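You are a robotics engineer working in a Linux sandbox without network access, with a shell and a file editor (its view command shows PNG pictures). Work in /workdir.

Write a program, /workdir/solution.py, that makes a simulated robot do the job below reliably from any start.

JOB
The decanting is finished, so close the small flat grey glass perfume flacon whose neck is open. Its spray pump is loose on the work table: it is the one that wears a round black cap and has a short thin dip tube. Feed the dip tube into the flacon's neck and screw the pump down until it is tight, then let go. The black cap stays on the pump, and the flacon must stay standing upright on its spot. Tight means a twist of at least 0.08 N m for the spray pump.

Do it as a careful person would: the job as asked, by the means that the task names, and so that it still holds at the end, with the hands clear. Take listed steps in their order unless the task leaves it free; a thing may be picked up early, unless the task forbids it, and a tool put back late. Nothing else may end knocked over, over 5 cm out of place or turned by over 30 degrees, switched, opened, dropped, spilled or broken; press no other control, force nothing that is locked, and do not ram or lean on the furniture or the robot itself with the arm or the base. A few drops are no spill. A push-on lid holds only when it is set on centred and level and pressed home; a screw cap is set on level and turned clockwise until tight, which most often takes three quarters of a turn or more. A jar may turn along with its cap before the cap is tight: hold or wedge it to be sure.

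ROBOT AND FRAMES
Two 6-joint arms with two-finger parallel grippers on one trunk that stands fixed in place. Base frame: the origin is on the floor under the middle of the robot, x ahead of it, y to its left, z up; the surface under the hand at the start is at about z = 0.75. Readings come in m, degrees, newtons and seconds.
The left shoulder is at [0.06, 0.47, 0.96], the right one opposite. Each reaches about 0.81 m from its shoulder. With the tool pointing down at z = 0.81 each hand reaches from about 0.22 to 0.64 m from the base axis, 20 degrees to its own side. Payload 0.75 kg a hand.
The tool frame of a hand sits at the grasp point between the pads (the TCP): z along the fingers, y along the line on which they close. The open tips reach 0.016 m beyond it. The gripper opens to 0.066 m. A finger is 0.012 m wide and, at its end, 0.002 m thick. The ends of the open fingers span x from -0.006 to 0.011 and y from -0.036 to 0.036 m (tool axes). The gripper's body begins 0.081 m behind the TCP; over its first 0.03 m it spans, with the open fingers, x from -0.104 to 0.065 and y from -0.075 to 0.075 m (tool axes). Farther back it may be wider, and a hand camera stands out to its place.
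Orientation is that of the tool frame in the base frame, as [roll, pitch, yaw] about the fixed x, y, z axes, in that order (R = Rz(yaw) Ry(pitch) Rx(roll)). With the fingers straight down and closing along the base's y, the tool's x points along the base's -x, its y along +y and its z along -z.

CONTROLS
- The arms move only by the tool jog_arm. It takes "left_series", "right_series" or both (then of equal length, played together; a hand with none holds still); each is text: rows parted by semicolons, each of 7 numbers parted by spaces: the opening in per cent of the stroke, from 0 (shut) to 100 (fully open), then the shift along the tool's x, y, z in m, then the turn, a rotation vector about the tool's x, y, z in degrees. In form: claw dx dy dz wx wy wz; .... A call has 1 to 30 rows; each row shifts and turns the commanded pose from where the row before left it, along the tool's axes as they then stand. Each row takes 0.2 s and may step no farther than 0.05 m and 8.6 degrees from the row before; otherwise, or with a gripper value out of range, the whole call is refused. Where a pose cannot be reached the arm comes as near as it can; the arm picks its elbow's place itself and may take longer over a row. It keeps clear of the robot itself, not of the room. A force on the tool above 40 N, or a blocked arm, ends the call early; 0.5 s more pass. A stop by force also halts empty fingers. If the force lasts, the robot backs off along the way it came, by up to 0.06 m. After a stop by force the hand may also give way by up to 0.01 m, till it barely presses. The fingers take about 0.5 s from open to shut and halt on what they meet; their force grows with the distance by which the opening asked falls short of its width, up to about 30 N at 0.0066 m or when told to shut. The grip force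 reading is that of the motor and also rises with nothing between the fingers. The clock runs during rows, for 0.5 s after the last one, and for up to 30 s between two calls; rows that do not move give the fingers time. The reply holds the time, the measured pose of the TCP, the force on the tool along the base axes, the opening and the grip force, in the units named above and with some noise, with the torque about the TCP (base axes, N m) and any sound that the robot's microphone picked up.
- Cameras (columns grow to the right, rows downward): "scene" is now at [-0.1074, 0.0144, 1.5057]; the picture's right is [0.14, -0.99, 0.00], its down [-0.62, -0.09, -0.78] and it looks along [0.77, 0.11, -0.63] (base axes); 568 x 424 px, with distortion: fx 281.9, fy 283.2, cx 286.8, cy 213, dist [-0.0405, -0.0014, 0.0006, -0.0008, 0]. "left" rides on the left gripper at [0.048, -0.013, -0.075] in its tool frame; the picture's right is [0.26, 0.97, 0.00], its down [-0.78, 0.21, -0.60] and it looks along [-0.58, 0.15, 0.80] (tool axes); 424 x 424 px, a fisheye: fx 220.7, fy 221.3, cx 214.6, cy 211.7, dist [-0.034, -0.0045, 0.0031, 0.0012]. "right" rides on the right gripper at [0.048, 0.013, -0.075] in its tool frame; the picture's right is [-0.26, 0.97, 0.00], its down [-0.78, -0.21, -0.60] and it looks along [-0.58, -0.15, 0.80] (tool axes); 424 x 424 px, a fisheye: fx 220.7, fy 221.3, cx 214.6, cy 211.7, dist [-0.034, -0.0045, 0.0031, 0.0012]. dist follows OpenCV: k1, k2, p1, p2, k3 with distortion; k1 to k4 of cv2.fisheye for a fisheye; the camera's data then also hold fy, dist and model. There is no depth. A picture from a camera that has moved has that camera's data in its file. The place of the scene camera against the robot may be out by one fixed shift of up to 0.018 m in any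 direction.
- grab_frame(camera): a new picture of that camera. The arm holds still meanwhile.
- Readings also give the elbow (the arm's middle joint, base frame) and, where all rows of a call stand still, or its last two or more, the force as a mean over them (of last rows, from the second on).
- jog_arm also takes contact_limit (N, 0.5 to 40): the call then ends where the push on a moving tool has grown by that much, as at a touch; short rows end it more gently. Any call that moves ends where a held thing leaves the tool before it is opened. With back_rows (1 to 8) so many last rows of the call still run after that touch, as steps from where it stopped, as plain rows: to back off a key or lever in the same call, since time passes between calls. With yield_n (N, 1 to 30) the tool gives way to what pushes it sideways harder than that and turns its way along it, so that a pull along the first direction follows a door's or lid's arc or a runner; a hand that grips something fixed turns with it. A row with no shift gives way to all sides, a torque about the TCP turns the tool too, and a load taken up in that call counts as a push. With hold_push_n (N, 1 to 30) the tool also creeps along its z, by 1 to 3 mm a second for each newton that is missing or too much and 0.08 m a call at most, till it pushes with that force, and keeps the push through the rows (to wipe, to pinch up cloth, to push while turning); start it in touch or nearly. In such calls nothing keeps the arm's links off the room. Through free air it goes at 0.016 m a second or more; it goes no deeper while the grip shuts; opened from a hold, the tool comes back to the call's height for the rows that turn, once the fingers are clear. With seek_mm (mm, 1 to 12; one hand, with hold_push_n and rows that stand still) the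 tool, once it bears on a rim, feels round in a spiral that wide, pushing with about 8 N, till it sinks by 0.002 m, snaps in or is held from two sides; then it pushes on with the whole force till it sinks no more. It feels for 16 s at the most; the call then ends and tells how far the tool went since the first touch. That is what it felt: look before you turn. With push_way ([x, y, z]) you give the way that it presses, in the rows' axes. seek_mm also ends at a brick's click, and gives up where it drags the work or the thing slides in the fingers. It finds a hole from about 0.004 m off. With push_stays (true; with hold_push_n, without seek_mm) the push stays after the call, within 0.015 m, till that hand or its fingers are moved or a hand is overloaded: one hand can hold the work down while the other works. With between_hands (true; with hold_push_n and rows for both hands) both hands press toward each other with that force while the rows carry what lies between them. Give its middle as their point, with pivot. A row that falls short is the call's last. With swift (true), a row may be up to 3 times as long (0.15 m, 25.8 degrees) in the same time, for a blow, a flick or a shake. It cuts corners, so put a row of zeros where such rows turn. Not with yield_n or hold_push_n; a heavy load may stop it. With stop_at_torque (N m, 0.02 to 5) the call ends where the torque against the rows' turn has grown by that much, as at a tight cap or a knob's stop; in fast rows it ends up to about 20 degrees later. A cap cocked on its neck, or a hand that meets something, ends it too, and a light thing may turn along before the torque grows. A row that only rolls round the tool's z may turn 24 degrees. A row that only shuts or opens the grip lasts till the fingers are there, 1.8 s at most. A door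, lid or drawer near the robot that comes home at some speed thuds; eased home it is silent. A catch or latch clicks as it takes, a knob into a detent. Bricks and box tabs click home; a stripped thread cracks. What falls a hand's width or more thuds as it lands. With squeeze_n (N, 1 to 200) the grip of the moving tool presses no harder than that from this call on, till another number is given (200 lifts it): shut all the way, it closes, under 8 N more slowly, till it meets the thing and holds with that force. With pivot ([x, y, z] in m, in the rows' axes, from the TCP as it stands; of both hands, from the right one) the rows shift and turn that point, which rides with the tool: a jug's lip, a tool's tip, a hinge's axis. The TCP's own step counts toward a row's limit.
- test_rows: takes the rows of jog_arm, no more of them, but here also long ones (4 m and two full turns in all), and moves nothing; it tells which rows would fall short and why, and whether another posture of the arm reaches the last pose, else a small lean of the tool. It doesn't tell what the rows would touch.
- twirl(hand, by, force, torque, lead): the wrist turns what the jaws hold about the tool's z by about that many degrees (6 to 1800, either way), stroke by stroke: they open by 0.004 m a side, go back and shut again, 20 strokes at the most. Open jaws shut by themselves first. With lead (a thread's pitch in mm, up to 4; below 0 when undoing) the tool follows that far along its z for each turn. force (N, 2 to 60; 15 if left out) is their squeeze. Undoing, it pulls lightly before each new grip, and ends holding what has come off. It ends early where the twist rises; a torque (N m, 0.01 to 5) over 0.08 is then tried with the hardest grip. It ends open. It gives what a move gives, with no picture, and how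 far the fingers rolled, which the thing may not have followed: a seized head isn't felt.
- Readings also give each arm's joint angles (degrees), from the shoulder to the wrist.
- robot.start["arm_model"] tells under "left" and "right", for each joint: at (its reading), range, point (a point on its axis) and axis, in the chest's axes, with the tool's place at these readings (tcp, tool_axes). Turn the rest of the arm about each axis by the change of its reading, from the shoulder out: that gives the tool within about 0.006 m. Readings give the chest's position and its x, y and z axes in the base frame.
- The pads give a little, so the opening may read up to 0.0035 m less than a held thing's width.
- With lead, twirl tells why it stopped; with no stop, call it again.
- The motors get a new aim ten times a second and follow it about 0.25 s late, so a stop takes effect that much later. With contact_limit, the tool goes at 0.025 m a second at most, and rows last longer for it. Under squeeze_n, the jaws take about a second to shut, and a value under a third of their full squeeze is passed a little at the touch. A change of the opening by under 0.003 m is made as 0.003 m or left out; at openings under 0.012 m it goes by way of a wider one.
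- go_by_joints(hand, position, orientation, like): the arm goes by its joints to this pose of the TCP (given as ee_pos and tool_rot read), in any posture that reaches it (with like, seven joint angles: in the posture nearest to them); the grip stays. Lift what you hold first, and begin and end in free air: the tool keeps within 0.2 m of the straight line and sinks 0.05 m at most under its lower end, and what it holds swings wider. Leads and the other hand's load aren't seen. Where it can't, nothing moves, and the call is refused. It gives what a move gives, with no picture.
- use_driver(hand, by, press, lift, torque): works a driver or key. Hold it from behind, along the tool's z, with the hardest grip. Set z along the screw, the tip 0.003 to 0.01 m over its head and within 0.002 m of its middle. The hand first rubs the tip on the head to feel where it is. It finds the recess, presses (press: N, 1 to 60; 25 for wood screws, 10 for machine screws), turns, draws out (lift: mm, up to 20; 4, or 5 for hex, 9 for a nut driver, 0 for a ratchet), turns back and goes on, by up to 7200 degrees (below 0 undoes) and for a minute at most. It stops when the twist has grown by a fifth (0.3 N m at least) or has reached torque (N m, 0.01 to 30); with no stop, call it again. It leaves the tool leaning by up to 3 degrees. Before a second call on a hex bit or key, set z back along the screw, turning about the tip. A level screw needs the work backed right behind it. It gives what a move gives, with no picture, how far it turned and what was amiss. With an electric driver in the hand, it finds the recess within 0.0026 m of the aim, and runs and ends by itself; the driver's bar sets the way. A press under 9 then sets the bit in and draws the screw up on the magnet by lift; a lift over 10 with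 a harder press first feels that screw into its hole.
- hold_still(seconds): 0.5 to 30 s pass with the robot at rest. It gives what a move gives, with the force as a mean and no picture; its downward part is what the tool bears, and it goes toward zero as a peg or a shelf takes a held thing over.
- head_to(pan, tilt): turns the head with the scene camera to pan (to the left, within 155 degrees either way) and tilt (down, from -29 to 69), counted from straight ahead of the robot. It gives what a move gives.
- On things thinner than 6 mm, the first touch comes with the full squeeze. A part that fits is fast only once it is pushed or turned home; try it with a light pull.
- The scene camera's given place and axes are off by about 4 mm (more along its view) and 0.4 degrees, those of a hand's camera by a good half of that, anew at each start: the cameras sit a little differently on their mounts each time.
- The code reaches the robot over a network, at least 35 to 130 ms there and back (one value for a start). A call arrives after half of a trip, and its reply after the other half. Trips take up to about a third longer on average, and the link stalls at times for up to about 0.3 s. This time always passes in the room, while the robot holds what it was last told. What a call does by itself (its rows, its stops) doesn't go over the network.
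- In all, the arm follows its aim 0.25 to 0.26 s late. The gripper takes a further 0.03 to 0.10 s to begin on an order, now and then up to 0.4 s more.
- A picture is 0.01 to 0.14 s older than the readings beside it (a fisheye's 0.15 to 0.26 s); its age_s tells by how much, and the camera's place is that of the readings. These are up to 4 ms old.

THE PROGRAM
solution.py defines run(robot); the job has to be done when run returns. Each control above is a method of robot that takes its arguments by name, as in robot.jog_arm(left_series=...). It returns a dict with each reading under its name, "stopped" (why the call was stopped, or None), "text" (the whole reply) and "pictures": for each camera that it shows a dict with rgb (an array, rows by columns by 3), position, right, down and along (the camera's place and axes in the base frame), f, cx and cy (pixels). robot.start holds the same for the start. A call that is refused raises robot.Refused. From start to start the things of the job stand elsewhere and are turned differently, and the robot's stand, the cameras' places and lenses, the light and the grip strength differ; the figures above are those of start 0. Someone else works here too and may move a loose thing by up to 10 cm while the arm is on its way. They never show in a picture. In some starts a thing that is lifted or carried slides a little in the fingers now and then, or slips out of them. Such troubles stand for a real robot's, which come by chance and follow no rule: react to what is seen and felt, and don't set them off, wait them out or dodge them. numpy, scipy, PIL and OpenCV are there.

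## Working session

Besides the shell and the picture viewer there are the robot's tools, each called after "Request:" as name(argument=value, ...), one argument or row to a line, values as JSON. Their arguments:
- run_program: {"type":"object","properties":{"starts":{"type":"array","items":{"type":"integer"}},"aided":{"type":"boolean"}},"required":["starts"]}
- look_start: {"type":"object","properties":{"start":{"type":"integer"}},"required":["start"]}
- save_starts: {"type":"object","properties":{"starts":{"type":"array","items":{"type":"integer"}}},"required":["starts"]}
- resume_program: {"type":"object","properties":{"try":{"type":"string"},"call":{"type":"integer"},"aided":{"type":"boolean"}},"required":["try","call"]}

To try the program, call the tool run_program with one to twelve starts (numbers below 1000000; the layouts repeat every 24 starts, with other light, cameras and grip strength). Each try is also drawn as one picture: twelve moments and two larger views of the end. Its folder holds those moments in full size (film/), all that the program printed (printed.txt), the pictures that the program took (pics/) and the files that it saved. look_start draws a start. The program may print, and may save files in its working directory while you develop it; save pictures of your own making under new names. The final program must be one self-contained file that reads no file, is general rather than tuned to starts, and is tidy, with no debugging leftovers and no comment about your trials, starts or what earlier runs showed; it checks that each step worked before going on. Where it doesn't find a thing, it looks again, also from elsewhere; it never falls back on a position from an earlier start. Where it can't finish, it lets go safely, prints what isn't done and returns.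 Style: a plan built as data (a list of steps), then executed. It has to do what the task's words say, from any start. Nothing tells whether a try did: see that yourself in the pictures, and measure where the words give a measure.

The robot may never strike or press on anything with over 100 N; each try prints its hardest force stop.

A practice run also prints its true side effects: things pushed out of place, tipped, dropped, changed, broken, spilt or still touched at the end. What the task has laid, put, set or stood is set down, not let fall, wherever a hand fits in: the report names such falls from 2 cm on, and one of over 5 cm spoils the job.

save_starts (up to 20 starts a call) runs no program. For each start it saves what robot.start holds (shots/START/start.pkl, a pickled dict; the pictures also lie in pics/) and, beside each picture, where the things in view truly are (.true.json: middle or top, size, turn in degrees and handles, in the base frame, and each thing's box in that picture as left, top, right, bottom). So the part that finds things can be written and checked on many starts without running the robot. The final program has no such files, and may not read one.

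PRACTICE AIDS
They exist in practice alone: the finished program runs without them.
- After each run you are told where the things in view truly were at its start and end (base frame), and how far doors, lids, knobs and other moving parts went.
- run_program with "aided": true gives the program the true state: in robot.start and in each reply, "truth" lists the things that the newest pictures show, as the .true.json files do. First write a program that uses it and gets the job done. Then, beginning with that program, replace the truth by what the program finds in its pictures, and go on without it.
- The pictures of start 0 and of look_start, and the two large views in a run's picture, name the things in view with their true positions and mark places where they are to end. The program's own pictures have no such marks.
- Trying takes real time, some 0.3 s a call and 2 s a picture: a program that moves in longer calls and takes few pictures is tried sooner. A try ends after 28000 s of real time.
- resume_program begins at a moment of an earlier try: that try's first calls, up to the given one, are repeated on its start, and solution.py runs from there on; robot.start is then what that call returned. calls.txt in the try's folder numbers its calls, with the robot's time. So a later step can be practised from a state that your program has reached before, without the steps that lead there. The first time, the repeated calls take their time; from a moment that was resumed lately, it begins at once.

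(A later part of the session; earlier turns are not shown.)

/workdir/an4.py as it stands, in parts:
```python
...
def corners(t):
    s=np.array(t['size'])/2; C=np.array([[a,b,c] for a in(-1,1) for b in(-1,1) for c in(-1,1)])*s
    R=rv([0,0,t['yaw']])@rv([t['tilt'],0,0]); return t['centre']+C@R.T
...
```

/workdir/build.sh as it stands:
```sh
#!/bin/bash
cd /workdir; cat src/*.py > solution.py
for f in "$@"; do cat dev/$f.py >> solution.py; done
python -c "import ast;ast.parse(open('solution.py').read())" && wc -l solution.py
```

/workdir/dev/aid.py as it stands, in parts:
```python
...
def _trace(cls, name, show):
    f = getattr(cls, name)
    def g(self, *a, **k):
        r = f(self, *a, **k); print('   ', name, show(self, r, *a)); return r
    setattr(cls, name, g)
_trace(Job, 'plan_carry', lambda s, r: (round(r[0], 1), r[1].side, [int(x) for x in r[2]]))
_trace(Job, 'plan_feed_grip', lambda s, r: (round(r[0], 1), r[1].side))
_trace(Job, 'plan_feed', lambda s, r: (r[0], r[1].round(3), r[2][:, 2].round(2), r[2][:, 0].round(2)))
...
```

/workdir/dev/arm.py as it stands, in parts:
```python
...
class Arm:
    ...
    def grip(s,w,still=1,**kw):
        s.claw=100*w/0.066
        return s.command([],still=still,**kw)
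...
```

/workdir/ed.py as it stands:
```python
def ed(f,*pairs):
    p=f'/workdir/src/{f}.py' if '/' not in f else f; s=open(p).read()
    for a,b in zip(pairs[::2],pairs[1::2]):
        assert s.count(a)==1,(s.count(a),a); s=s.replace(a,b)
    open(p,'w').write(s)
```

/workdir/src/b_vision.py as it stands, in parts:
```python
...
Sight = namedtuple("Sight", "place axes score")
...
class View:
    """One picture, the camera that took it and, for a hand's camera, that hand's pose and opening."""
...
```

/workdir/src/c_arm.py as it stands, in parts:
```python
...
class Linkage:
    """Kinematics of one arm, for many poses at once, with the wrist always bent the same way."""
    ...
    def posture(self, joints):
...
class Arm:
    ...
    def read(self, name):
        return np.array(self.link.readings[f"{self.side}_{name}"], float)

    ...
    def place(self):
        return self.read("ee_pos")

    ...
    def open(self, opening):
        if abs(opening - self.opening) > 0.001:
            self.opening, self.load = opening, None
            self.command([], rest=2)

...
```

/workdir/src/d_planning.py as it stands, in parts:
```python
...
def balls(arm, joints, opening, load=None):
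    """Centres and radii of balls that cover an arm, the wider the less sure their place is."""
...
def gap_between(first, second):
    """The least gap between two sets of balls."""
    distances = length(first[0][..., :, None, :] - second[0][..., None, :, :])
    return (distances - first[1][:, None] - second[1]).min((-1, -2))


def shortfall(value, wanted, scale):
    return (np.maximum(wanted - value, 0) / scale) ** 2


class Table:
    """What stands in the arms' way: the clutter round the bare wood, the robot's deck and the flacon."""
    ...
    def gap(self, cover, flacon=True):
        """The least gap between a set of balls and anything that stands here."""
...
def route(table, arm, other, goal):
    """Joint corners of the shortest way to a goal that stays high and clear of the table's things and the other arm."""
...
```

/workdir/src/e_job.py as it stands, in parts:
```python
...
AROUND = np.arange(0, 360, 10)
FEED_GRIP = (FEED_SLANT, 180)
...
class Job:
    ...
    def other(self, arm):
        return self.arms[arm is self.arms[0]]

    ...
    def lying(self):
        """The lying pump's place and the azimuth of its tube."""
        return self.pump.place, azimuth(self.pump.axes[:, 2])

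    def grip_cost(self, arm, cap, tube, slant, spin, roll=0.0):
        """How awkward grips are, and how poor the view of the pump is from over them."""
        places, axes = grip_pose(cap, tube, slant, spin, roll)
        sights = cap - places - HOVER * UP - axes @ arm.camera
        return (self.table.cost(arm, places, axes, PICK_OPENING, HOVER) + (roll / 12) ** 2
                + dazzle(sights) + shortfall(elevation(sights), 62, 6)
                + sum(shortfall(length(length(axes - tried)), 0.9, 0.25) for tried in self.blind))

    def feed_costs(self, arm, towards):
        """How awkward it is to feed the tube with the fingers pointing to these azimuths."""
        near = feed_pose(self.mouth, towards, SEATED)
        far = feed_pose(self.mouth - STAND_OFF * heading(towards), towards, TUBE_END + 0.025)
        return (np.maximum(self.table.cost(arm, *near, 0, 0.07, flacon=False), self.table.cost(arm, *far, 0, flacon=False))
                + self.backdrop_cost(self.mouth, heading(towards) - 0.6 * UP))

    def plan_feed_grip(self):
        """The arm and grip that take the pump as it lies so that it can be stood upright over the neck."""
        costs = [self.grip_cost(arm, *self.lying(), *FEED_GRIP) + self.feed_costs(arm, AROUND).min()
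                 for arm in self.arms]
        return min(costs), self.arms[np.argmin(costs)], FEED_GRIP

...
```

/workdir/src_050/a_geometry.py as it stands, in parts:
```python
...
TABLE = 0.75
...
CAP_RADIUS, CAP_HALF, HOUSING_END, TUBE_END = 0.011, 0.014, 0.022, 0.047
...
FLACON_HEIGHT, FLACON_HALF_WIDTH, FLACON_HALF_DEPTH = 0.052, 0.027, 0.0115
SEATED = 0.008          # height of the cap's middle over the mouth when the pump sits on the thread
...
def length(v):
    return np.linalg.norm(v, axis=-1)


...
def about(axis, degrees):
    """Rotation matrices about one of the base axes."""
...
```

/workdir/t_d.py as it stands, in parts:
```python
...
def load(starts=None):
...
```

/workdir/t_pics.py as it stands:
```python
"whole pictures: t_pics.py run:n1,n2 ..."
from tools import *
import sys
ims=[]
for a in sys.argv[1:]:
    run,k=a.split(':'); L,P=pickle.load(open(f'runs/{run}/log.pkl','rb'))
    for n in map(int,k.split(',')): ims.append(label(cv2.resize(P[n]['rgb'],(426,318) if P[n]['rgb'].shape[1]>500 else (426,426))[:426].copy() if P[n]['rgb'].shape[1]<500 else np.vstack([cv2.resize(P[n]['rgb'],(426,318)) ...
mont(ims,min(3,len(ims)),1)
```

```bash
cd /workdir; grep -n "feed the tube into the neck" -A70 runs/052_start42/debug.txt | head -110 | cut -c1-230
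```

```text
129:feed the tube into the neck
130-== call 100 t 126.5
131-  [101 t=126] left C[408   1 857] y-115 t1 F[407   1 776] y63 t0 P[407   2 832] y-115 t1
132-      flacon 1.08 moved [-0.1 -0.2 -0.2] err [ 2.9 -2.6  0.8] ax [-0.03  0.02  1.  ] yaw -0
133-      pump 0.59 moved [-0.1  0.4 -1. ] err [ 0.5 -1.6  1.4] ax [-0.    0.01 -1.  ] 
134-      pump 0.62 moved [-0.1  0.7 -1.1] err [ 0.5 -1.3  1.4] ax [-0.  0. -1.] 
135-      seek pump 0.72 moved [ 4.3  0.6 -2.3] err [ 4.9 -1.3  0.2] ax [-0.05 -0.   -1.  ]
136-  [102 t=126] right C[408   1 857] y-115 t1 F[407   1 776] y63 t0 P[407   2 832] y-115 t1
137-      flacon 1.06 moved [-0.1  0.   0. ] err [11.1 -0.1  8.9] ax [-0.02 -0.04  1.  ] yaw -4
138-      flacon 1.06 moved [-0.2  0.1  0.1] err [11.  -0.1  9. ] ax [-0.02 -0.04  1.  ] yaw -4
139-      seek pump 1.17 moved [-0.6  6.5 -4.6] err [ 8.7 14.5  0.2] ax [ 0.02 -0.07 -1.  ]
140-      pump 1.18 moved [-0.   0.3 -0.1] err [ 8.7 14.8  0. ] ax [ 0.02 -0.07 -1.  ] 
141-    sight_mouth way [ -1.2   0.2 -54.6] tube [-0.013  0.027 -1.   ] TRUE [ -1.   0. -55.] [-0.04  0.04 -1.  ] t1 ERR [-0.2  0.2  0.4]
142-    lower False by 20.7 [401.6  -2.  843.4] [ 0. -3.  5.] call 113
143-sink the pump onto the neck
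144-== call 113 t 140.3
145-  [114 t=140] left C[406  -1 837] y-115 t1 F[407   1 776] y63 t0 P[406  -1 812] y-115 t1
146-      flacon 1.01 moved [ 0.  -0.1  0.1] err [ 2.9 -2.7  1. ] ax [-0.03  0.01  1.  ] yaw -0
147-      pump 0.53 moved [-0.1 -0.2 -0.9] err [ 1.  -2.5  0.9] ax [-0.01 -0.   -1.  ] 
148-      pump 0.56 moved [-0.   1.6 -1.2] err [ 1.  -0.7  0.5] ax [-0.01 -0.06 -1.  ] 
149-  [115 t=140] right C[406  -1 837] y-115 t1 F[407   1 776] y63 t0 P[406  -1 812] y-115 t1
150-      flacon 1.01 moved [-0.1 -0.  -0. ] err [11.1 -0.2  8.9] ax [-0.02 -0.04  1.  ] yaw -4
151-      flacon 1.03 moved [-0.5 -0.3 -0.3] err [10.7 -0.4  8.6] ax [-0.02 -0.04  1.  ] yaw -4
152-      pump 0.98 moved [-0.1 -0.7 -1.3] err [ 9.2 13.7 -2.1] ax [ 0.   -0.07 -1.  ] 
153-    sight_mouth way [  0.6   2.  -34. ] tube [-0.026  0.019 -0.999] TRUE [  1.   2. -35.] [ 0.  0. -1.] t1 ERR [-0.4  0.   1. ]
154-    lower False by 18.1 [402.7  -3.2 825.3] [-3.  4.  4.] call 125
155-    lower True by 8.1 [403.1  -4.1 817.2] [ 0. -1.  9.] call 138
156-  [139 t=165] left C[408  -4 811] y-116 t1 F[407  -3 776] y62 t1
157-      flacon 0.64 moved [-0.3 -3.1 -0.3] err [ 2.6 -1.8  0.7] ax [-0.03  0.01  1.  ] yaw 1
158-      pump 0.44 moved [ 0.  -0.1  0.5] err [ 0.6 -1.6  2.1] ax [-0.01  0.01 -1.  ] 
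159-      pump 0.41 moved [-0.  -1.1  0.2] err [ 0.5 -2.6  1.7] ax [ 0.    0.09 -1.  ] 
160-  [140 t=165] right C[408  -4 811] y-116 t1 F[407  -3 776] y62 t1
161-      flacon 0.31 moved [ 0.1 -0.1 -0.1] err [11.1  3.8  8.8] ax [-0.02 -0.04  1.  ] yaw -3
162-      flacon 0.64 moved [-0.6 -2.6 -3.1] err [10.5  1.3  5.8] ax [-0.01 -0.04  1.  ] yaw -6
163-      pump 0.46 moved [ 1.2 -1.1 -1.7] err [ 9.9 13.4 -4. ] ax [-0.   -0.08 -1.  ] 
164-    sight_mouth way [-1.8  0.9 -8.7] tube [-0.024  0.015 -1.   ]
165-    seat_collar over by -2.2
166-leave the pump on the neck
167-== call 140 t 164.6
168-    relax [403.1  -4.1 817.2] [ 0. -1.  9.] -> [402.8  -4.1 817.1] [ 1.  0. -2.] strain [0.4 0.  0.5 0.2 0.6 0.6] call 141
169-    move left to [386.1  -0.9 888.3] miss [-1.2  1.4 -1.2] F [  8. -17.  -8.] call 144
170-bring the fingers round the cap
171-== call 144 t 170.5
172-    plan_stroke ('right', 90, array([-0.04,  0.2 , -0.98]), array([ 0.17, -0.96, -0.21]))
173-  [147 t=180] right C[345  36 761] y-122 t90 F[375  18 761] y58 t90
174-      seek closed 0.36 moved [-27.4  13.1 -22.3] err [ 7.2 -9.8 -7.3] ax [ 0.01 -0.03  1.  ]
175-      closed 0.37 moved [ 1.8  1.4 -4.3] err [  9.   -8.4 -11.7] ax [0.03 0.01 1.  ] yaw -0
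176-      seek closed 0.32 moved [-27.2  12.3 -19. ] err [  7.3 -10.6  -4. ] ax [ 0.02 -0.04  1.  ]
177-      closed 0.37 moved [ 1.3  2.1 -6.2] err [  8.6  -8.5 -10.2] ax [0.03 0.01 1.  ] yaw -2
178-    capped False cap 0.00 body -0.04
179-setback: the cap is not to be seen on the flacon
180-raise the hands
181-== call 147 t 179.8
182-look at the neck
183-== call 147 t 179.8
184-  [149 t=183] right C[345  36 761] y-122 t90 F[375  18 761] y58 t90
185-      seek closed 0.38 moved [-27.3  11.9 -22.6] err [  7.3 -11.   -7.6] ax [0.   0.01 1.  ]
186-      closed 0.39 moved [ 0.9  1.4 -2.5] err [  8.2  -9.6 -10.1] ax [0.   0.05 1.  ] yaw -1
187-      seek closed 0.38 moved [-27.3  11.9 -22.6] err [  7.3 -11.   -7.6] ax [0.   0.01 1.  ]
188-      closed 0.39 moved [ 0.9  1.4 -2.5] err [  8.2  -9.6 -10.1] ax [0.   0.05 1.  ] yaw -1
189-    capped False cap 0.02 body -0.04
190-find the flacon
191-== call 149 t 183.0
192-  [152 t=189] scene C[345  36 761] y-122 t90 F[375  18 761] y58 t90
193-      search flacon 0.53/0.15 [364.5  19.8 802. ] az 88
194-  [155 t=195] left C[345  36 761] y-122 t90 F[375  18 761] y58 t90
195-      search flacon 0.50/0.09 [373.3  16.8 802. ] az 57
196-      seek closed 0.53 moved [ 0.6 -1.3 -3.3] err [-1.  -2.5 11.7] ax [ 0.03 -0.01  1.  ]
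197-      closed 0.53 moved [ 0.7 -0.5 -1.2] err [-0.3 -3.  10.5] ax [ 0.04 -0.02  1.  ] yaw -0
198-      seek closed 0.53 moved [ 0.6 -1.3 -3.3] err [-1.  -2.5 11.7] ax [ 0.03 -0.01  1.  ]
199-      closed 0.53 moved [ 0.7 -0.5 -1.2] err [-0.3 -3.  10.5] ax [ 0.04 -0.02  1.  ] yaw -0
```

```bash
cd /workdir; export OMP_NUM_THREADS=1; python t_pics.py 052_start42:139,140,147,149; python - <<'E'
import pickle,numpy as np
np.set_printoptions(precision=4,suppress=True,linewidth=200)
L,P=pickle.load(open('runs/052_start42/log.pkl','rb'))
for e in L:
    if e['op']=='cmd' and 134<=e['n']<=148: print(e['n'],e['side'],e['place'],e['F'],e['strain'].round(1),e['text'][:200].replace('\n',' | '))
E
```

```text
134 left [ 0.4026 -0.0054  0.8173] [  7.  -14.5   3.9] [-1.5  1.   2.1  6.7  2.4 -2.6] time: 160.4 | left_ee_pos: [0.4026, -0.0054, 0.8173] | left_tool_rot: [-179.5, 54.4, 169.3] | left_ft_force: [7.0, -14.5, 3.9] | left_ft_torque: [-0.28, 0.1, -0.21] | left_gripper_width: 0.02 | left_grip_force: 3
135 left [ 0.4026 -0.005   0.8172] [  5.1 -11.7   4. ] [-2.   1.   2.6  7.3  2.4 -2.9] time: 161.4 | left_ee_pos: [0.4026, -0.005, 0.8172] | left_tool_rot: [-179.6, 54.3, 169.3] | left_ft_force: [5.1, -11.7, 4.0] | left_ft_torque: [-0.24, -0.19, -0.28] | left_gripper_width: 0.02 | left_grip_force: 
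136 left [ 0.4022 -0.004   0.8175] [  6.5 -18.1   6. ] [-2.5  1.2  2.2  8.9  2.5 -4.3] time: 162.4 | left_ee_pos: [0.4022, -0.004, 0.8175] | left_tool_rot: [-179.6, 54.2, 169.3] | left_ft_force: [6.5, -18.1, 6.0] | left_ft_torque: [-0.13, -0.13, 0.11] | left_gripper_width: 0.02 | left_grip_force: 3
137 left [ 0.4027 -0.0036  0.8178] [-4.5  5.5  8.2] [-2.3  1.4  0.3  1.2  1.7  1.2] time: 163.4 | left_ee_pos: [0.4027, -0.0036, 0.8178] | left_tool_rot: [-179.3, 53.4, 170.3] | left_ft_force: [-4.5, 5.5, 8.2] | left_ft_torque: [0.1, -0.15, 0.17] | left_gripper_width: 0.02 | left_grip_force: 30.
138 left [ 0.4031 -0.0041  0.8172] [ 0.  -0.8  8.6] [0.7 1.5 1.2 0.1 1.2 0.8] time: 164.6 | left_ee_pos: [0.4031, -0.0041, 0.8172] | left_tool_rot: [-180.0, 54.0, 169.2] | left_ft_force: [0.0, -0.8, 8.6] | left_ft_torque: [-0.1, 0.31, -0.19] | left_gripper_width: 0.02 | left_grip_force: 30
141 left [ 0.4028 -0.0041  0.8171] [ 1.4  0.4 -1.6] [0.4 0.  0.5 0.2 0.6 0.6] time: 166.2 | left_ee_pos: [0.4028, -0.0041, 0.8171] | left_tool_rot: [-180.0, 54.0, 169.2] | left_ft_force: [1.4, 0.4, -1.6] | left_ft_torque: [-0.14, 0.04, -0.22] | left_gripper_width: 0.02 | left_grip_force: 2
142 left [ 0.4026 -0.004   0.8169] [ 1.9 -4.  -2.1] [ 0.4  0.   0.5 -0.8  0.6  1.1] time: 167.3 | left_ee_pos: [0.4026, -0.004, 0.8169] | left_tool_rot: [179.9, 53.9, 169.2] | left_ft_force: [1.9, -4.0, -2.1] | left_mean force: [0.95, -1.63, -1.59] | left_ft_torque: [0.1, -0.09, 0.3] | left_grip
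143 left [ 0.4019 -0.0039  0.8165] [-0.8  4.3 -0.4] [ 0.3  0.1  0.2 -1.5  1.3  2.1] time: 168.9 | left_ee_pos: [0.4019, -0.0039, 0.8165] | left_tool_rot: [179.8, 53.7, 169.0] | left_ft_force: [-0.8, 4.3, -0.4] | left_mean force: [-1.33, 3.93, -0.22] | left_ft_torque: [-0.07, 0.01, -0.16] | left_
144 left [0.3849 0.0005 0.8871] [  7.5 -17.3  -7.8] [ 0.6 -0.9 -0.   0.7  1.2 -1.3] time: 170.5 | left_ee_pos: [0.3849, 0.0005, 0.8871] | left_tool_rot: [179.7, 53.6, 168.9] | left_ft_force: [7.5, -17.3, -7.8] | left_ft_torque: [-0.09, 0.04, -0.3] | left_gripper_width: 0.0441 | left_grip_force: 
145 left [0.2865 0.3636 1.0269] [11.  -6.4  1.7] [ 0.2 -0.9 -0.7 -1.5  5.2 -0.5] time: 174.9 | left_ee_pos: [0.2865, 0.3636, 1.0269] | left_tool_rot: [-179.5, 0.3, 155.2] | left_ft_force: [11.0, -6.4, 1.7] | left_mean force: [11.01, -5.98, 2.96] | left_ft_torque: [-0.04, -0.37, 0.05] | left_g
146 right [ 0.3952 -0.0073  0.8916] [-1.8 -2.9  2. ] [ 1.8  0.7  1.2 -2.3 -2.8  0.3] time: 179.8 | left_ee_pos: [0.2856, 0.364, 1.0267] | left_tool_rot: [-179.4, 0.2, 155.3] | left_ft_force: [8.1, -4.9, 0.1] | left_mean force: [8.29, -4.65, 0.03] | left_ft_torque: [0.0, -0.28, 0.03] | left_grippe
148 right [0.4015 0.0026 0.8877] [14.3 23.  -0.9] [ 1.3 -1.3  3.3 -1.1 -5.6  0.8] time: 183.0 | left_ee_pos: [0.2853, 0.3642, 1.0268] | left_tool_rot: [-179.4, 0.2, 155.3] | left_ft_force: [7.5, -4.0, 0.1] | left_mean force: [7.35, -4.31, -0.07] | left_ft_torque: [-0.03, -0.21, -0.02] | left_g
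```

View /workdir/m.png

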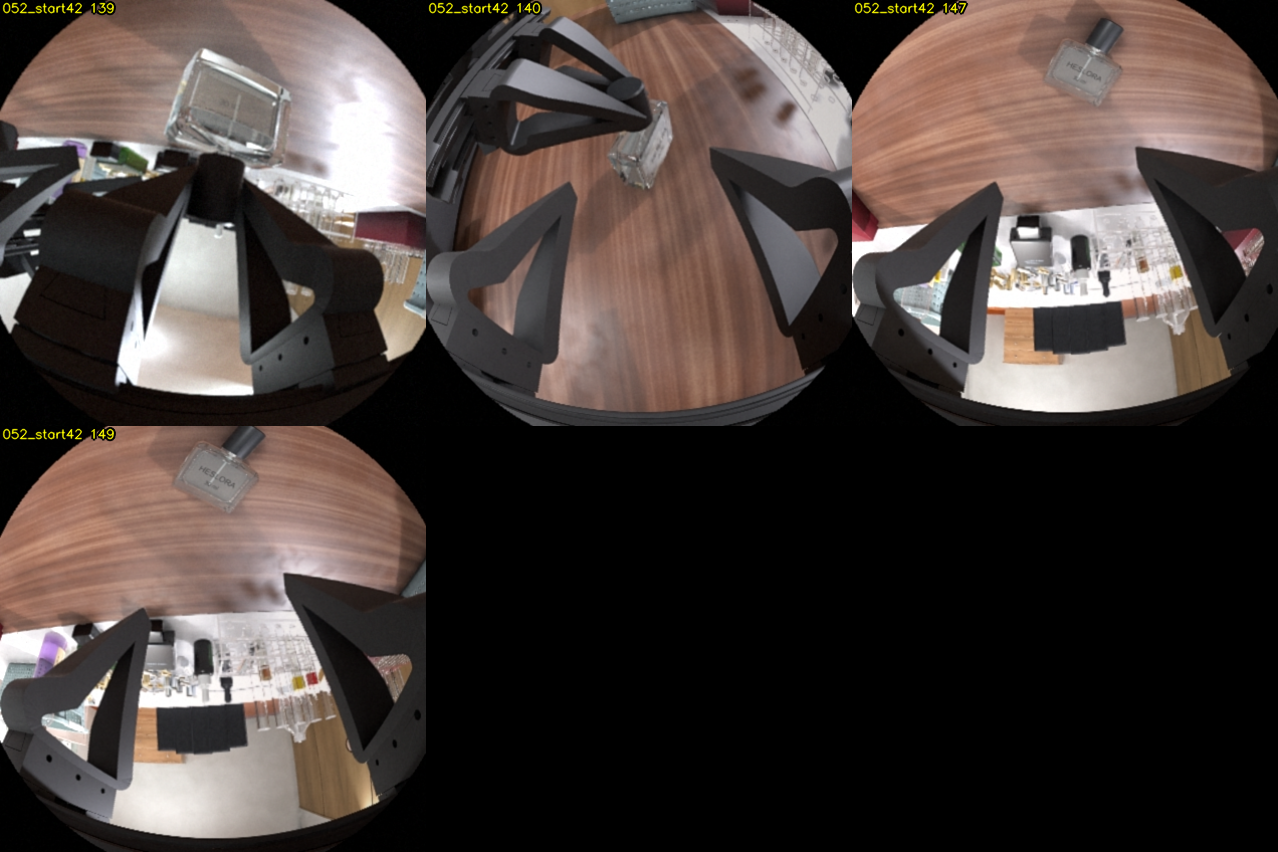

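```bash
cd /workdir; cat > solution.py <<'E'
def run(robot):
    for cam in ('left','right','scene'):
        r = robot.grab_frame(camera=cam)
        print(cam, [(t['name'], t['centre'], t['tilt']) for t in r.get('truth', []) if t['name'] in ('small perfume flacon',)])
E
```

```text
(no output)
```

Request:
resume_program(
  try="052_start42",
  call=145,
  aided=true,
)

```text
start 42: the program ran to its end; ended at 175 s after 3 calls; force stops 0; side effects: none; picture: runs/053_start42/film.png
truly, at the start (base frame, m): small perfume flacon middle [0.407, 0.001, 0.776], turned 63.0 degrees; round flacon cap middle [0.474, 0.02, 0.76], turned -114.0 degrees; toner cap middle [0.601, -0.264, 0.918], turned 178.0 degrees; test tube middle [0.596, 0.067, 0.832], turned 90.0 degrees; test tube middle [0.598, 0.092, 0.832], turned 90.0 degrees; test tube middle [0.6, 0.117, 0.832], turned 90.0 degrees; flacon cap middle [0.583, -0.071, 0.764], turned 84.0 degrees; test tube middle [0.602, 0.142, 0.832], turned 90.0 degrees; test tube middle [0.603, 0.167, 0.832], turned 90.0 degrees; flacon cap middle [0.579, -0.179, 0.764], turned 93.0 degrees; dropper cap middle [0.646, -0.001, 0.806], turned 125.0 degrees; toner bottle middle [0.601, -0.264, 0.835], turned 178.0 degrees; test tube rack middle [0.613, 0.104, 0.786], turned 86.0 degrees; sample cap middle [0.633, -0.239, 0.815], turned 90.0 degrees
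truly, at the end (base frame, m): small perfume flacon middle [0.407, -0.003, 0.776], turned 62.0 degrees; round flacon cap middle [0.407, -0.003, 0.811], turned -116.0 degrees; flacon cap middle [0.583, -0.071, 0.764], turned 84.0 degrees; flacon cap middle [0.579, -0.179, 0.764], turned 93.0 degrees; test tube middle [0.596, 0.067, 0.832], turned 90.0 degrees; black perfume flacon middle [0.636, -0.077, 0.764], turned 84.0 degrees; dropper cap middle [0.646, -0.001, 0.806], turned 125.0 degrees; test tube middle [0.598, 0.092, 0.832], turned 90.0 degrees; dropper bottle middle [0.646, -0.001, 0.785], turned 125.0 degrees; green perfume flacon middle [0.631, -0.176, 0.764], turned 93.0 degrees; test tube middle [0.6, 0.117, 0.832], turned 90.0 degrees; test tube rack middle [0.613, 0.104, 0.786], turned 86.0 degrees; wide sample cap middle [0.627, 0.09, 0.82], turned 90.0 degrees; gold-capped sample vial middle [0.627, 0.09, 0.787], turned 90.0 degrees; toner bottle middle [0.601, -0.264, 0.835], turned 178.0 degrees; dropper cap middle [0.666, 0.034, 0.804], turned 120.0 degrees
left [('small perfume flacon', [0.407, -0.003, 0.776], 0)]
right [('small perfume flacon', [0.407, -0.003, 0.776], 0)]
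scene [('small perfume flacon', [0.407, -0.003, 0.776], 0)]
```

```bash
cd /workdir; export OMP_NUM_THREADS=1; ./build.sh; cat > t_r.py <<'E'
import pickle,numpy as np,sys
np.set_printoptions(precision=3,suppress=True,linewidth=200)
from solution import *
L,P=pickle.load(open('runs/052_start42/log.pkl','rb'))
start=pickle.load(open('shots/0/start.pkl','rb'))
class A: pass
def mk(side,j,op):
    a=A(); a.linkage=Linkage(start,side); a.joints=j; a.opening=op; a.load=None; a.side=side; return a
e=[e for e in L if e['op']=='cmd' and e['n']==146][0]; f=[e for e in L if e['op']=='cmd' and e['n']==145][0]
r=mk('right',e['before'][1],0.066); l=mk('left',f['joints'],0.044)
T=Table(View(P[min(n for n in P if P[n].get('cam')=='scene')]))
T.flacon=Sight(np.array([0.4096,-0.005,0.802]),about('z',62),1)
print(r.joints,e['joints'])
c=route(T,r,l,e['joints']); print(c)
cs=np.vstack([r.joints,c]); path=np.vstack([np.linspace(a,b,n) for a,b,n in zip(cs,cs[1:],(5,30,5))])
cov=balls(r,path,0.066)
cap=np.array([0.407,-0.003,0.811])
for q,cen in zip(path,cov[0]):
    d=length(cen-cap)-cov[1]-0.016; k=np.argmin(d)
    print(q.round(0),r.linkage.posture(q).place,k,round(d[k]*1000),cen[k], round(1000*T.gap((cen,cov[1]))))
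E
python t_r.py
```

```text
1625 solution.py
[ 32.406  39.153 102.201  94.066  47.451  46.2  ] [57.084 42.811 57.266 -9.001 72.156 49.7  ]
[[ 32.406  39.153 102.201  94.066  47.451  46.2  ]
 [ 57.084  42.811  57.266  -9.001  72.156  49.7  ]
 [ 57.084  42.811  57.266  -9.001  72.156  49.7  ]]
[ 32.  39. 102.  94.  47.  46.] [ 0.417 -0.07   0.822] 1 39 [ 0.382 -0.06   0.819] 17
[ 32.  39. 102.  94.  47.  46.] [ 0.417 -0.07   0.822] 1 39 [ 0.382 -0.06   0.819] 17
[ 32.  39. 102.  94.  47.  46.] [ 0.417 -0.07   0.822] 1 39 [ 0.382 -0.06   0.819] 17
[ 32.  39. 102.  94.  47.  46.] [ 0.417 -0.07   0.822] 1 39 [ 0.382 -0.06   0.819] 17
[ 32.  39. 102.  94.  47.  46.] [ 0.417 -0.07   0.822] 1 39 [ 0.382 -0.06   0.819] 17
[ 32.  39. 102.  94.  47.  46.] [ 0.417 -0.07   0.822] 1 39 [ 0.382 -0.06   0.819] 17
[ 33.  39. 101.  91.  48.  46.] [ 0.409 -0.063  0.824] 0 37 [ 0.444 -0.05   0.822] 21
[34. 39. 99. 87. 49. 46.] [ 0.402 -0.056  0.826] 0 26 [ 0.436 -0.041  0.825] 25
[35. 40. 98. 83. 50. 47.] [ 0.396 -0.05   0.828] 0 17 [ 0.428 -0.033  0.827] 28
[36. 40. 96. 80. 51. 47.] [ 0.389 -0.045  0.829] 0 8 [ 0.42  -0.026  0.83 ] 27
[37. 40. 94. 76. 52. 47.] [ 0.383 -0.04   0.83 ] 0 3 [ 0.412 -0.019  0.832] 28
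[38. 40. 93. 73. 53. 47.] [ 0.377 -0.036  0.831] 0 1 [ 0.405 -0.013  0.833] 29
[38. 40. 91. 69. 53. 47.] [ 0.371 -0.033  0.832] 0 2 [ 0.398 -0.008  0.834] 30
[39. 40. 90. 66. 54. 47.] [ 0.366 -0.03   0.832] 0 5 [ 0.391 -0.003  0.835] 32
[40. 40. 88. 62. 55. 47.] [ 0.361 -0.027  0.832] 0 10 [0.384 0.001 0.836] 34
[41. 40. 87. 59. 56. 47.] [ 0.357 -0.025  0.832] 0 15 [0.379 0.004 0.836] 37
[42. 41. 85. 55. 57. 48.] [ 0.354 -0.024  0.833] 2 19 [0.379 0.002 0.846] 40
[43. 41. 84. 51. 58. 48.] [ 0.352 -0.023  0.833] 2 23 [0.375 0.005 0.846] 44
[43. 41. 82. 48. 59. 48.] [ 0.35  -0.022  0.833] 2 26 [0.37  0.007 0.847] 46
[44. 41. 81. 44. 59. 48.] [ 0.348 -0.021  0.833] 2 30 [0.367 0.009 0.847] 49
[45. 41. 79. 41. 60. 48.] [ 0.348 -0.02   0.834] 2 32 [0.364 0.011 0.848] 51
[46. 41. 77. 37. 61. 48.] [ 0.348 -0.02   0.835] 2 35 [0.362 0.013 0.848] 53
[47. 41. 76. 34. 62. 48.] [ 0.349 -0.019  0.836] 2 37 [0.36  0.014 0.849] 54
[48. 41. 74. 30. 63. 48.] [ 0.35  -0.019  0.837] 0 38 [0.355 0.017 0.839] 53
[49. 42. 73. 27. 64. 48.] [ 0.352 -0.018  0.839] 0 39 [0.356 0.018 0.84 ] 51
[49. 42. 71. 23. 64. 49.] [ 0.355 -0.018  0.841] 0 39 [0.357 0.018 0.841] 49
[50. 42. 70. 19. 65. 49.] [ 0.358 -0.017  0.844] 0 39 [0.358 0.019 0.843] 47
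[51. 42. 68. 16. 66. 49.] [ 0.361 -0.017  0.848] 0 38 [0.361 0.02  0.846] 46
[52. 42. 67. 12. 67. 49.] [ 0.365 -0.016  0.852] 0 38 [0.364 0.02  0.849] 46
[53. 42. 65.  9. 68. 49.] [ 0.37  -0.015  0.857] 0 39 [0.367 0.021 0.852] 47
[54. 42. 63.  5. 69. 49.] [ 0.374 -0.014  0.862] 0 40 [0.371 0.022 0.857] 51
[55. 42. 62.  2. 70. 49.] [ 0.379 -0.012  0.868] 0 42 [0.375 0.023 0.862] 55
[55. 43. 60. -2. 70. 49.] [ 0.385 -0.011  0.875] 0 45 [0.379 0.024 0.868] 62
[56. 43. 59. -5. 71. 50.] [ 0.39  -0.009  0.883] 0 49 [0.384 0.026 0.874] 69
[57. 43. 57. -9. 72. 50.] [ 0.395 -0.007  0.892] 0 55 [0.389 0.027 0.881] 78
[57. 43. 57. -9. 72. 50.] [ 0.395 -0.007  0.892] 0 55 [0.389 0.027 0.881] 78
[57. 43. 57. -9. 72. 50.] [ 0.395 -0.007  0.892] 0 55 [0.389 0.027 0.881] 78
[57. 43. 57. -9. 72. 50.] [ 0.395 -0.007  0.892] 0 55 [0.389 0.027 0.881] 78
[57. 43. 57. -9. 72. 50.] [ 0.395 -0.007  0.892] 0 55 [0.389 0.027 0.881] 78
[57. 43. 57. -9. 72. 50.] [ 0.395 -0.007  0.892] 0 55 [0.389 0.027 0.881] 78
```

```bash
cd /workdir; export OMP_NUM_THREADS=1; cp -r src src_052; cat > e1.py <<'E'
from ed import ed
ed('d_planning',
'''    start, others = arm.joints, balls(other, other.joints, other.opening, other.load)
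    ways = []
''','''    start, others = arm.joints, balls(other, other.joints, other.opening, other.load)
    ways = []
''',
'''        lowest = (cover[0][..., 2] - cover[1]).min(-1) - TABLE - FLACON_HEIGHT
        gaps = np.array([table.gap(cover), gap_between(cover, others), lowest])
        wanted = np.minimum(np.minimum(gaps[:, :1], gaps[:, -1:]) - 0.002, 0.025)
        lack = np.maximum(wanted - gaps, 0).max()
        ways.append((1e4 * lack + np.abs(np.diff(corners, axis=0)).max(1).sum(), lack, corners[1:]))
''','''        lowest = (cover[0][..., 2] - cover[1]).min(-1) - CAP_TOP
        gaps = np.array([table.gap(cover), gap_between(cover, others), lowest, table.gap_to_cap(cover)])
        wanted = np.minimum(np.minimum(gaps[:, :1], gaps[:, -1:]) - 0.002, 0.025)
        lack = np.maximum(wanted - gaps, 0).max()
        unease = shortfall(gaps[3, 5:-5], 0.07, 0.004).mean() + shortfall(lowest[5:-5], 0.02, 0.006).mean()
        ways.append((1e4 * lack + unease + np.abs(np.diff(corners, axis=0)).max(1).sum(), lack, corners[1:]))
''',
'''    def gap(self, cover, flacon=True):
''','''    def gap_to_cap(self, cover):
        """The least gap between a set of balls and a pump that may stand on the flacon's neck."""
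        spot = self.flacon.place[:2] if self.flacon else (-1, 0)
        return gap_between(cover, (np.array([[*spot, CAP_TOP - CAP_HALF]]), np.array([0.018])))

    def gap(self, cover, flacon=True):
''',
'''CLUTTER_TOP = 0.93 ''','''CAP_TOP = TABLE + FLACON_HEIGHT + SEATED + CAP_HALF + 0.002
CLUTTER_TOP = 0.93 ''')
ed('e_job',
'''        """The arm and grip that take the pump as it lies so that it can be stood upright over the neck."""
        costs = [self.grip_cost(arm, *self.lying(), *FEED_GRIP) + self.feed_costs(arm, AROUND).min()
                 for arm in self.arms]
        return min(costs), self.arms[np.argmin(costs)], FEED_GRIP
''','''        """The ways to take the pump as it lies so that it can be stood upright over the neck."""
        return [Grip(self.grip_cost(arm, *self.lying(), *FEED_GRIP) + self.feed_costs(arm, AROUND).min(), arm, FEED_GRIP)
                for arm in self.arms]
''',
'''        """The arm and grip that can take the pump as it lies and lay it on a good staging spot."""
''','''        """The ways to take the pump as it lies and lay it on a good staging spot."""
''',
'''                plans.append((picks[k] + onward, arm, tuple(grips[:, k])))
        return min(plans, key=lambda plan: plan[0])
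''','''                plans.append(Grip(picks[k] + onward, arm, tuple(grips[:, k])))
        return plans
''',
'''        """Hover over the pump and plan anew by what the hand sees, until the plan holds; gives its arm and grip."""
        plan = planner()
        for _ in range(4):
''','''        """Hover over the pump and plan anew by what the hand sees, until the plan holds; gives its arm and grip.

        The arms disagree a little on where things are, so the one that is there is favoured more and more."""
        plan = min(planner(), key=lambda plan: plan.cost)
        for favour in (3, 6, 12, 24, 48):
''',
'''            plan = planner()
            near''','''            plan = min(planner(), key=lambda plan: plan.cost - favour * (plan.arm is arm))
            near''',
'''min(cost, plan[0]) + 3''','''min(cost, plan.cost) + 3''',
'''HANDY if self.plan_feed_grip()[0] < 8''','''HANDY if min(plan.cost for plan in self.plan_feed_grip()) < 8''',
'''

class Job:''','''
Grip = namedtuple("Grip", "cost arm angles")


class Job:''')
E
python e1.py
python - <<'E'
s=open('/workdir/dev/aid.py').read()
s=s.replace("_trace(Job, 'plan_carry', lambda s, r: (round(r[0], 1), r[1].side, [int(x) for x in r[2]]))","_best = lambda s, r: [(round(float(p[0]), 1), p[1].side, [int(x) for x in p[2]]) for a in s.arms for p in [min((p for p in r if p[1] is a), key=lambda p: p[0])]]\n_trace(Job, 'plan_carry', _best)")
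s=s.replace("_trace(Job, 'plan_feed_grip', lambda s, r: (round(r[0], 1), r[1].side))","_trace(Job, 'plan_feed_grip', _best)")
open('/workdir/dev/aid.py','w').write(s)
E
./build.sh; python t_r.py | awk 'NR<8 || NR%3==0'; cat t_plan.py
```

```text
1635 solution.py
[ 32.406  39.153 102.201  94.066  47.451  46.2  ] [57.084 42.811 57.266 -9.001 72.156 49.7  ]
[[ 18.909  17.061 112.023  75.753  58.074  60.396]
 [ 57.084  37.811  57.266  -9.001  72.156  49.7  ]
 [ 57.084  42.811  57.266  -9.001  72.156  49.7  ]]
[ 32.  39. 102.  94.  47.  46.] [ 0.417 -0.07   0.822] 1 39 [ 0.382 -0.06   0.819] 17
[ 29.  34. 105.  89.  50.  50.] [ 0.422 -0.094  0.856] 1 70 [ 0.387 -0.084  0.853] 40
[ 26.  28. 107.  85.  53.  53.] [ 0.424 -0.119  0.888] 1 107 [ 0.389 -0.11   0.885] 31
[ 19.  17. 112.  76.  58.  60.] [ 0.417 -0.174  0.941] 1 183 [ 0.382 -0.165  0.938] 17
[ 22.  18. 108.  70.  59.  60.] [ 0.409 -0.159  0.938] 0 169 [ 0.443 -0.145  0.936] 33
[ 25.  21. 103.  61.  61.  59.] [ 0.4   -0.14   0.931] 0 146 [ 0.43  -0.12   0.932] 57
[29. 23. 97. 52. 62. 57.] [ 0.392 -0.122  0.925] 0 126 [ 0.418 -0.097  0.927] 75
[33. 25. 91. 44. 63. 56.] [ 0.387 -0.107  0.919] 0 109 [ 0.408 -0.078  0.921] 102
[37. 27. 86. 35. 65. 55.] [ 0.385 -0.092  0.915] 0 96 [ 0.401 -0.06   0.917] 105
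[41. 29. 80. 26. 66. 54.] [ 0.385 -0.077  0.913] 0 87 [ 0.396 -0.043  0.914] 104
[45. 31. 74. 17. 68. 53.] [ 0.388 -0.061  0.914] 0 82 [ 0.394 -0.025  0.914] 110
[49. 34. 69.  9. 69. 52.] [ 0.391 -0.044  0.919] 0 83 [ 0.393 -0.008  0.916] 108
[53. 36. 63. -0. 71. 51.] [ 0.395 -0.025  0.928] 0 90 [0.392 0.011 0.923] 112
[57. 38. 57. -9. 72. 50.] [ 0.397 -0.004  0.942] 1 99 [ 0.403 -0.038  0.929] 125
[57. 40. 57. -9. 72. 50.] [ 0.396 -0.005  0.916] 1 77 [ 0.402 -0.04   0.905] 102
from tools import *
import time
exec(source('abcde'))
class R: pass
for i in range(24):
    st=pickle.load(open(f'shots/{i}/start.pkl','rb')); r=R(); r.start=st; J=Job(r); T=shot_truth(i); t0=time.time()
    f=T['small perfume flacon']; p=T['round flacon cap']; mouth=np.array(f['centre'])+UP*.026; J.table.flacon=Sight(mouth,about('z',f['yaw']),1)
    J.pump=Sight(np.array(p['centre']),frame(heading(p['yaw']-90),UP),1)
    out='%2d'%i
    for k in range(3):
        c,a,g=J.plan_feed_grip()
        if c<8: break
        c,a,g=J.plan_carry(); spots,tubes,costs=J.staging_spots(); b=np.argmin(costs+J.grip_cost(a,spots,tubes,*g))
        out+=' carry %s %.1f %s -> %s %d'%(a.side[0],c,[int(x) for x in g],spots[b][:2].round(2),tubes[b]); J.pump=Sight(spots[b],frame(heading(tubes[b]),UP),1)
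    J.arm=a; tw,P,A=J.plan_feed(); w=J.other(a); s=mouth-(P+A@w.camera)
    print(out,'| feed %s %.1f %d'%(a.side[0],c,wrap(tw)),'watch az %.0f el %.0f d %.2f lean %.0f camup %.1f'%(azimuth(s),elevation(s),length(s),np.degrees(np.arccos(-A[2,2])),A[2,0]),'%.1fs'%(time.time()-t0))
```

```bash
cd /workdir; grep -n "bring the fingers round the cap" -A150 runs/052_start47/debug.txt | grep -v "^.*relax" | head -120 | cut -c1-200
```

```text
176:bring the fingers round the cap
177-== call 144 t 171.2
178-    plan_stroke ('right', 70, array([ 0.11,  0.63, -0.77]), array([-0.13, -0.75, -0.64]))
179-  [147 t=181] right C[511   4 811] y-138 t0 F[511   4 776] y-110 t0
180-      seek closed 1.16 moved [ -1.1 -26.6 -10.1] err [  4.3 -16.8 -10.1] ax [0.07 0.01 1.  ]
181-      closed 1.16 moved [ 0.6 -0.  -0.3] err [  4.8 -16.8 -10.4] ax [0.08 0.   1.  ] yaw 15
182-    capped True cap 0.71 body 0.45
183-    move right to [492.5 -17.  833.1] miss [ 0.2 -0.5 -1.2] F [3. 6. 5.] call 149
184-  [150 t=184] right C[511   4 811] y-138 t0 F[511   4 776] y-110 t0
185-      seek closed 1.08 moved [1.2 0.4 4.1] err [  6.  -16.5  -6.3] ax [0.06 0.02 1.  ]
186-      closed 1.08 moved [ 0.1  0.  -0. ] err [  6.1 -16.5  -6.3] ax [0.06 0.02 1.  ] yaw 3
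187-    capped True cap 0.59 body 0.49
188-    move right to [509.5 -13.7 818.1] miss [1.1 0.4 0.2] F [-15. -22.   4.] call 152
189-    move right to [512.6 -13.2 817.2] miss [-0.3  0.4  0.2] F [-16. -21.   4.] call 153
190-  [154 t=188] right C[511   4 811] y-138 t0 F[511   4 776] y-110 t0
191-      seek closed 1.16 moved [ 5.2  2.2 -3.1] err [ 11.3 -14.3  -9.4] ax [0.12 0.02 0.99]
192-      closed 1.16 moved [ 1.2 -0.1 -0.6] err [ 12.4 -14.4 -10. ] ax [0.13 0.03 0.99] yaw -5
193-    capped True cap 0.76 body 0.41
194-    learn lean 1.5 tilt [-1.4 -0.1  0. ] drift [0. 0. 0.]
195-    move right to [520.9 -13.5 813.5] miss [ 0.8  0.5 -1. ] F [12. 11. -6.] call 156
196-  [157 t=193] right C[511   4 811] y-138 t0 F[511   4 776] y-110 t0
197-      seek closed 1.21 moved [-6.4  4.3  4.3] err [  6.1 -10.1  -5.7] ax [0.1  0.07 0.99]
198-      closed 1.23 moved [ 0.3  0.2 -0. ] err [ 6.3 -9.9 -5.8] ax [0.12 0.09 0.99] yaw 3
199-    capped True cap 0.93 body 0.31
200-    learn lean -0.8 tilt [-1.4  2.5  0. ] drift [0. 0. 0.]
201-    move right to [517.7 -10.  817.8] miss [ 0.1  0.9 -0.3] F [-16. -12.   3.] call 159
202-  [160 t=197] right C[511   4 811] y-138 t0 F[511   4 776] y-110 t0
203-      seek closed 1.49 moved [-3.2  7.1  5.6] err [ 3.2 -2.8 -0.2] ax [0.06 0.1  0.99]
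204-      closed 1.51 moved [ 0.   0.1 -0.3] err [ 3.2 -2.7 -0.5] ax [0.07 0.13 0.99] yaw -3
205-    capped True cap 0.86 body 0.66
206-    learn lean -2.1 tilt [-1.4  2.5  0. ] drift [0. 0. 0.]
207-start the pump on its thread
208-== call 161 t 199.0
209-    move right to [514.2  -2.4 820.1] miss [-0.5 -0.1 -0.6] F [-11. -10.   3.] call 162
211-    shut ('right', 0.0204, 20.4, array([ 0.514 , -0.0022,  0.8198]), array([5.3, 2.8, 0.3]))
212-    bear_along [514.   -2.2 819.8] [5. 3. 0.] -> [514.1  -2.7 819.7] [-12.  -7.  11.] strain [ 0.   1.9  2.1 -3.6  3.1  0. ] call 165
213-    bear_along [514.1  -2.7 819.7] [-12.  -7.  11.] -> [519.4 -10.6 811.6] [-17. -22.  11.] strain [ 1.   1.7  2.  -2.  -1.1  4.9] call 166
215-    move right to [519.2 -10.  818. ] miss [-1.4 -0.5 -5.2] F [14. 20. -8.] call 169
216-    twist turned 0 push 9 (70, 0.6)
217-    move right to [519.8 -10.8 813.7] miss [-1.3  0.7 -0.6] F [17. 22. -7.] call 173
218-  [174 t=217] right C[514   4 811] y152 t0 F[514   4 776] y-107 t0
219-      seek closed 1.23 moved [  9.5 -11.   -9.8] err [  9.7 -13.7 -10.3] ax [0.14 0.02 0.99]
220-      closed 1.27 moved [0.2 0.1 0.2] err [  9.9 -13.6 -10.1] ax [0.18 0.01 0.98] yaw 16
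221-    capped True cap 0.82 body 0.45
222-    learn lean 0.4 tilt [-0.5  2.1  0. ] drift [0.3 0.2 0. ]
223-    move right to [515.   -8.7 817.9] miss [-0.1 -0.2 -0.4] F [ 1.  2. -9.] call 176
224-  [177 t=221] right C[514   4 811] y152 t0 F[514   4 776] y-107 t0
225-      seek closed 1.09 moved [-2.5  4.4  2.1] err [ 7.4 -9.3 -7.9] ax [0.11 0.08 0.99]
226-      closed 1.15 moved [-0.3 -0.   0. ] err [ 7.1 -9.3 -7.9] ax [0.17 0.1  0.98] yaw 13
227-      seek closed 1.09 moved [-2.5  4.4  2.1] err [ 7.4 -9.3 -7.9] ax [0.11 0.08 0.99]
228-      closed 1.15 moved [-0.3 -0.   0. ] err [ 7.1 -9.3 -7.9] ax [0.17 0.1  0.98] yaw 13
229-    capped False cap 0.12 body 0.25
230-setback: the cap is not to be seen on the flacon
231-raise the hands
232-== call 177 t 221.1
233-look at the neck
234-== call 180 t 225.7
235-  [184 t=234] left C[514   4 811] y152 t0 F[514   4 776] y-107 t0
236-      seek closed 1.19 moved [-10.7   9.7   6.4] err [-0.7 -3.9 -3.6] ax [0.07 0.07 1.  ]
237-      closed 1.20 moved [-0.5  0.8  1.8] err [-1.3 -3.1 -1.8] ax [0.06 0.08 0.99] yaw 2
238-    capped True cap 0.69 body 0.52
239:bring the fingers round the cap
240-== call 184 t 234.2
241-    plan_stroke ('right', 70, array([ 0.11,  0.63, -0.77]), array([-0.13, -0.75, -0.64]))
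242-  [187 t=242] right C[514   4 811] y152 t0 F[514   4 776] y-107 t0
243-      seek closed 1.16 moved [  6.2 -13.5  -9.2] err [  4.9 -16.6 -11. ] ax [0.06 0.02 1.  ]
244-      closed 1.17 moved [ 1.  -0.  -0.7] err [  5.9 -16.6 -11.6] ax [0.07 0.02 1.  ] yaw 2
245-    capped True cap 0.73 body 0.44
246-    move right to [497.6 -16.4 832.7] miss [-0.1  0.9 -1. ] F [-13. -20.   2.] call 189
247-  [190 t=246] right C[514   4 811] y152 t0 F[514   4 776] y-107 t0
248-      seek closed 1.15 moved [-0.5  1.8  5.2] err [  5.4 -14.8  -6.5] ax [0.04 0.04 1.  ]
249-      closed 1.15 moved [-0.2  0.   0.1] err [  5.2 -14.8  -6.4] ax [0.04 0.04 1.  ] yaw -1
250-    capped True cap 0.64 body 0.50
251-    move right to [511.8 -11.8 818.3] miss [ 0.6 -0.1  0.3] F [-6. -9.  4.] call 193
252-    move right to [514.8 -11.2 817.4] miss [0.3 0.7 0.4] F [4. 6. 4.] call 196
253-  [197 t=253] right C[514   4 811] y152 t0 F[514   4 776] y-107 t0
254-      seek closed 1.21 moved [ 5.1  0.4 -4.3] err [ 10.3 -14.3 -10.7] ax [0.18 0.02 0.98]
255-      closed 1.24 moved [ 0.7  0.1 -0.5] err [ 11.  -14.3 -11.1] ax [0.2  0.02 0.98] yaw 16
256-    capped True cap 0.81 body 0.43
257-    learn lean 0.8 tilt [-0.8 -0.   0. ] drift [0. 0. 0.]
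258-    move right to [523.1 -13.6 812.3] miss [0.  0.2 0.2] F [18. 18. -6.] call 199
259-  [200 t=257] right C[514   4 811] y152 t0 F[514   4 776] y-107 t0
260-      seek closed 1.21 moved [-5.1  3.6  5.1] err [  5.9 -10.6  -6.1] ax [0.14 0.08 0.99]
261-      closed 1.16 moved [ 1.4  0.9 -0.9] err [ 7.3 -9.7 -6.9] ax [0.1  0.08 0.99] yaw 10
262-      seek closed 1.21 moved [-5.1  3.6  5.1] err [  5.9 -10.6  -6.1] ax [0.14 0.08 0.99]
263-      closed 1.16 moved [ 1.4  0.9 -0.9] err [ 7.3 -9.7 -6.9] ax [0.1  0.08 0.99] yaw 10
264-    capped False cap -0.07 body 0.24
265-setback: the cap is not to be seen on the flacon
266-raise the hands
267-== call 200 t 257.0
268-look at the neck
269-== call 203 t 262.3
270-  [206 t=270] left C[514   4 811] y152 t0 F[514   4 776] y-107 t0
271-      seek closed 1.23 moved [-11.6  11.    7.6] err [-0.5 -3.3 -3.6] ax [0.06 0.08 1.  ]
272-      closed 1.25 moved [-0.7  1.   1.7] err [-1.2 -2.3 -1.9] ax [0.06 0.09 0.99] yaw 2
273-    capped True cap 0.71 body 0.55
274:bring the fingers round the cap
275-== call 206 t 269.6
276-    plan_stroke ('right', 70, array([ 0.1 ,  0.58, -0.81]), array([-0.14, -0.8 , -0.59]))
277-  [209 t=278] right C[514   4 811] y152 t0 F[514   4 776] y-107 t0
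278-      seek closed 1.19 moved [  3.8 -13.4  -8.4] err [  2.6 -15.7 -10.3] ax [0.05 0.02 1.  ]
279-      closed 1.17 moved [ 1.1 -0.1 -1.4] err [  3.8 -15.8 -11.7] ax [0.08 0.02 1.  ] yaw 14
280-    capped True cap 0.75 body 0.42
281-    move right to [496.6 -15.1 833.5] miss [1.3 0.1 1.7] F [2. 1. 4.] call 214
282-  [215 t=284] right C[514   4 811] y152 t0 F[514   4 776] y-107 t0
283-      seek closed 1.15 moved [0.9 1.5 4.9] err [  4.7 -14.3  -6.8] ax [0.05 0.03 1.  ]
284-      closed 1.15 moved [ 0.1 -0.  -0. ] err [  4.8 -14.3  -6.8] ax [0.05 0.03 1.  ] yaw -1
285-    capped True cap 0.66 body 0.49
286-    move right to [511.9 -11.2 818.1] miss [0.5 0.8 0.4] F [-3. -3.  2.] call 217
287-    move right to [514.7 -10.7 817.1] miss [-0.2 -0.8 -1.8] F [4. 4. 1.] call 220
288-  [221 t=290] right C[514   4 811] y152 t0 F[514   4 776] y-107 t0
289-      seek closed 1.17 moved [ 6.3  0.6 -5. ] err [ 11.1 -13.8 -11.8] ax [0.13 0.03 0.99]
290-      closed 1.18 moved [-0.2  0.   0.1] err [ 10.9 -13.8 -11.7] ax [0.14 0.02 0.99] yaw 17
291-    capped True cap 0.76 body 0.42
292-    learn lean 1.1 tilt [-1. -0.  0.] drift [0. 0. 0.]
293-    move right to [522.9 -12.6 812.1] miss [-0.8  0.8 -1.6] F [5. 6. 2.] call 222
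294-  [223 t=294] right C[514   4 811] y152 t0 F[514   4 776] y-107 t0
295-      seek closed 1.11 moved [-4.   4.7  4.1] err [ 6.9 -9.1 -7.6] ax [0.1  0.07 0.99]
296-      closed 1.13 moved [0.1 0.1 0. ] err [ 7.  -9.  -7.6] ax [0.11 0.08 0.99] yaw 10
297-    capped True cap 0.84 body 0.29
```

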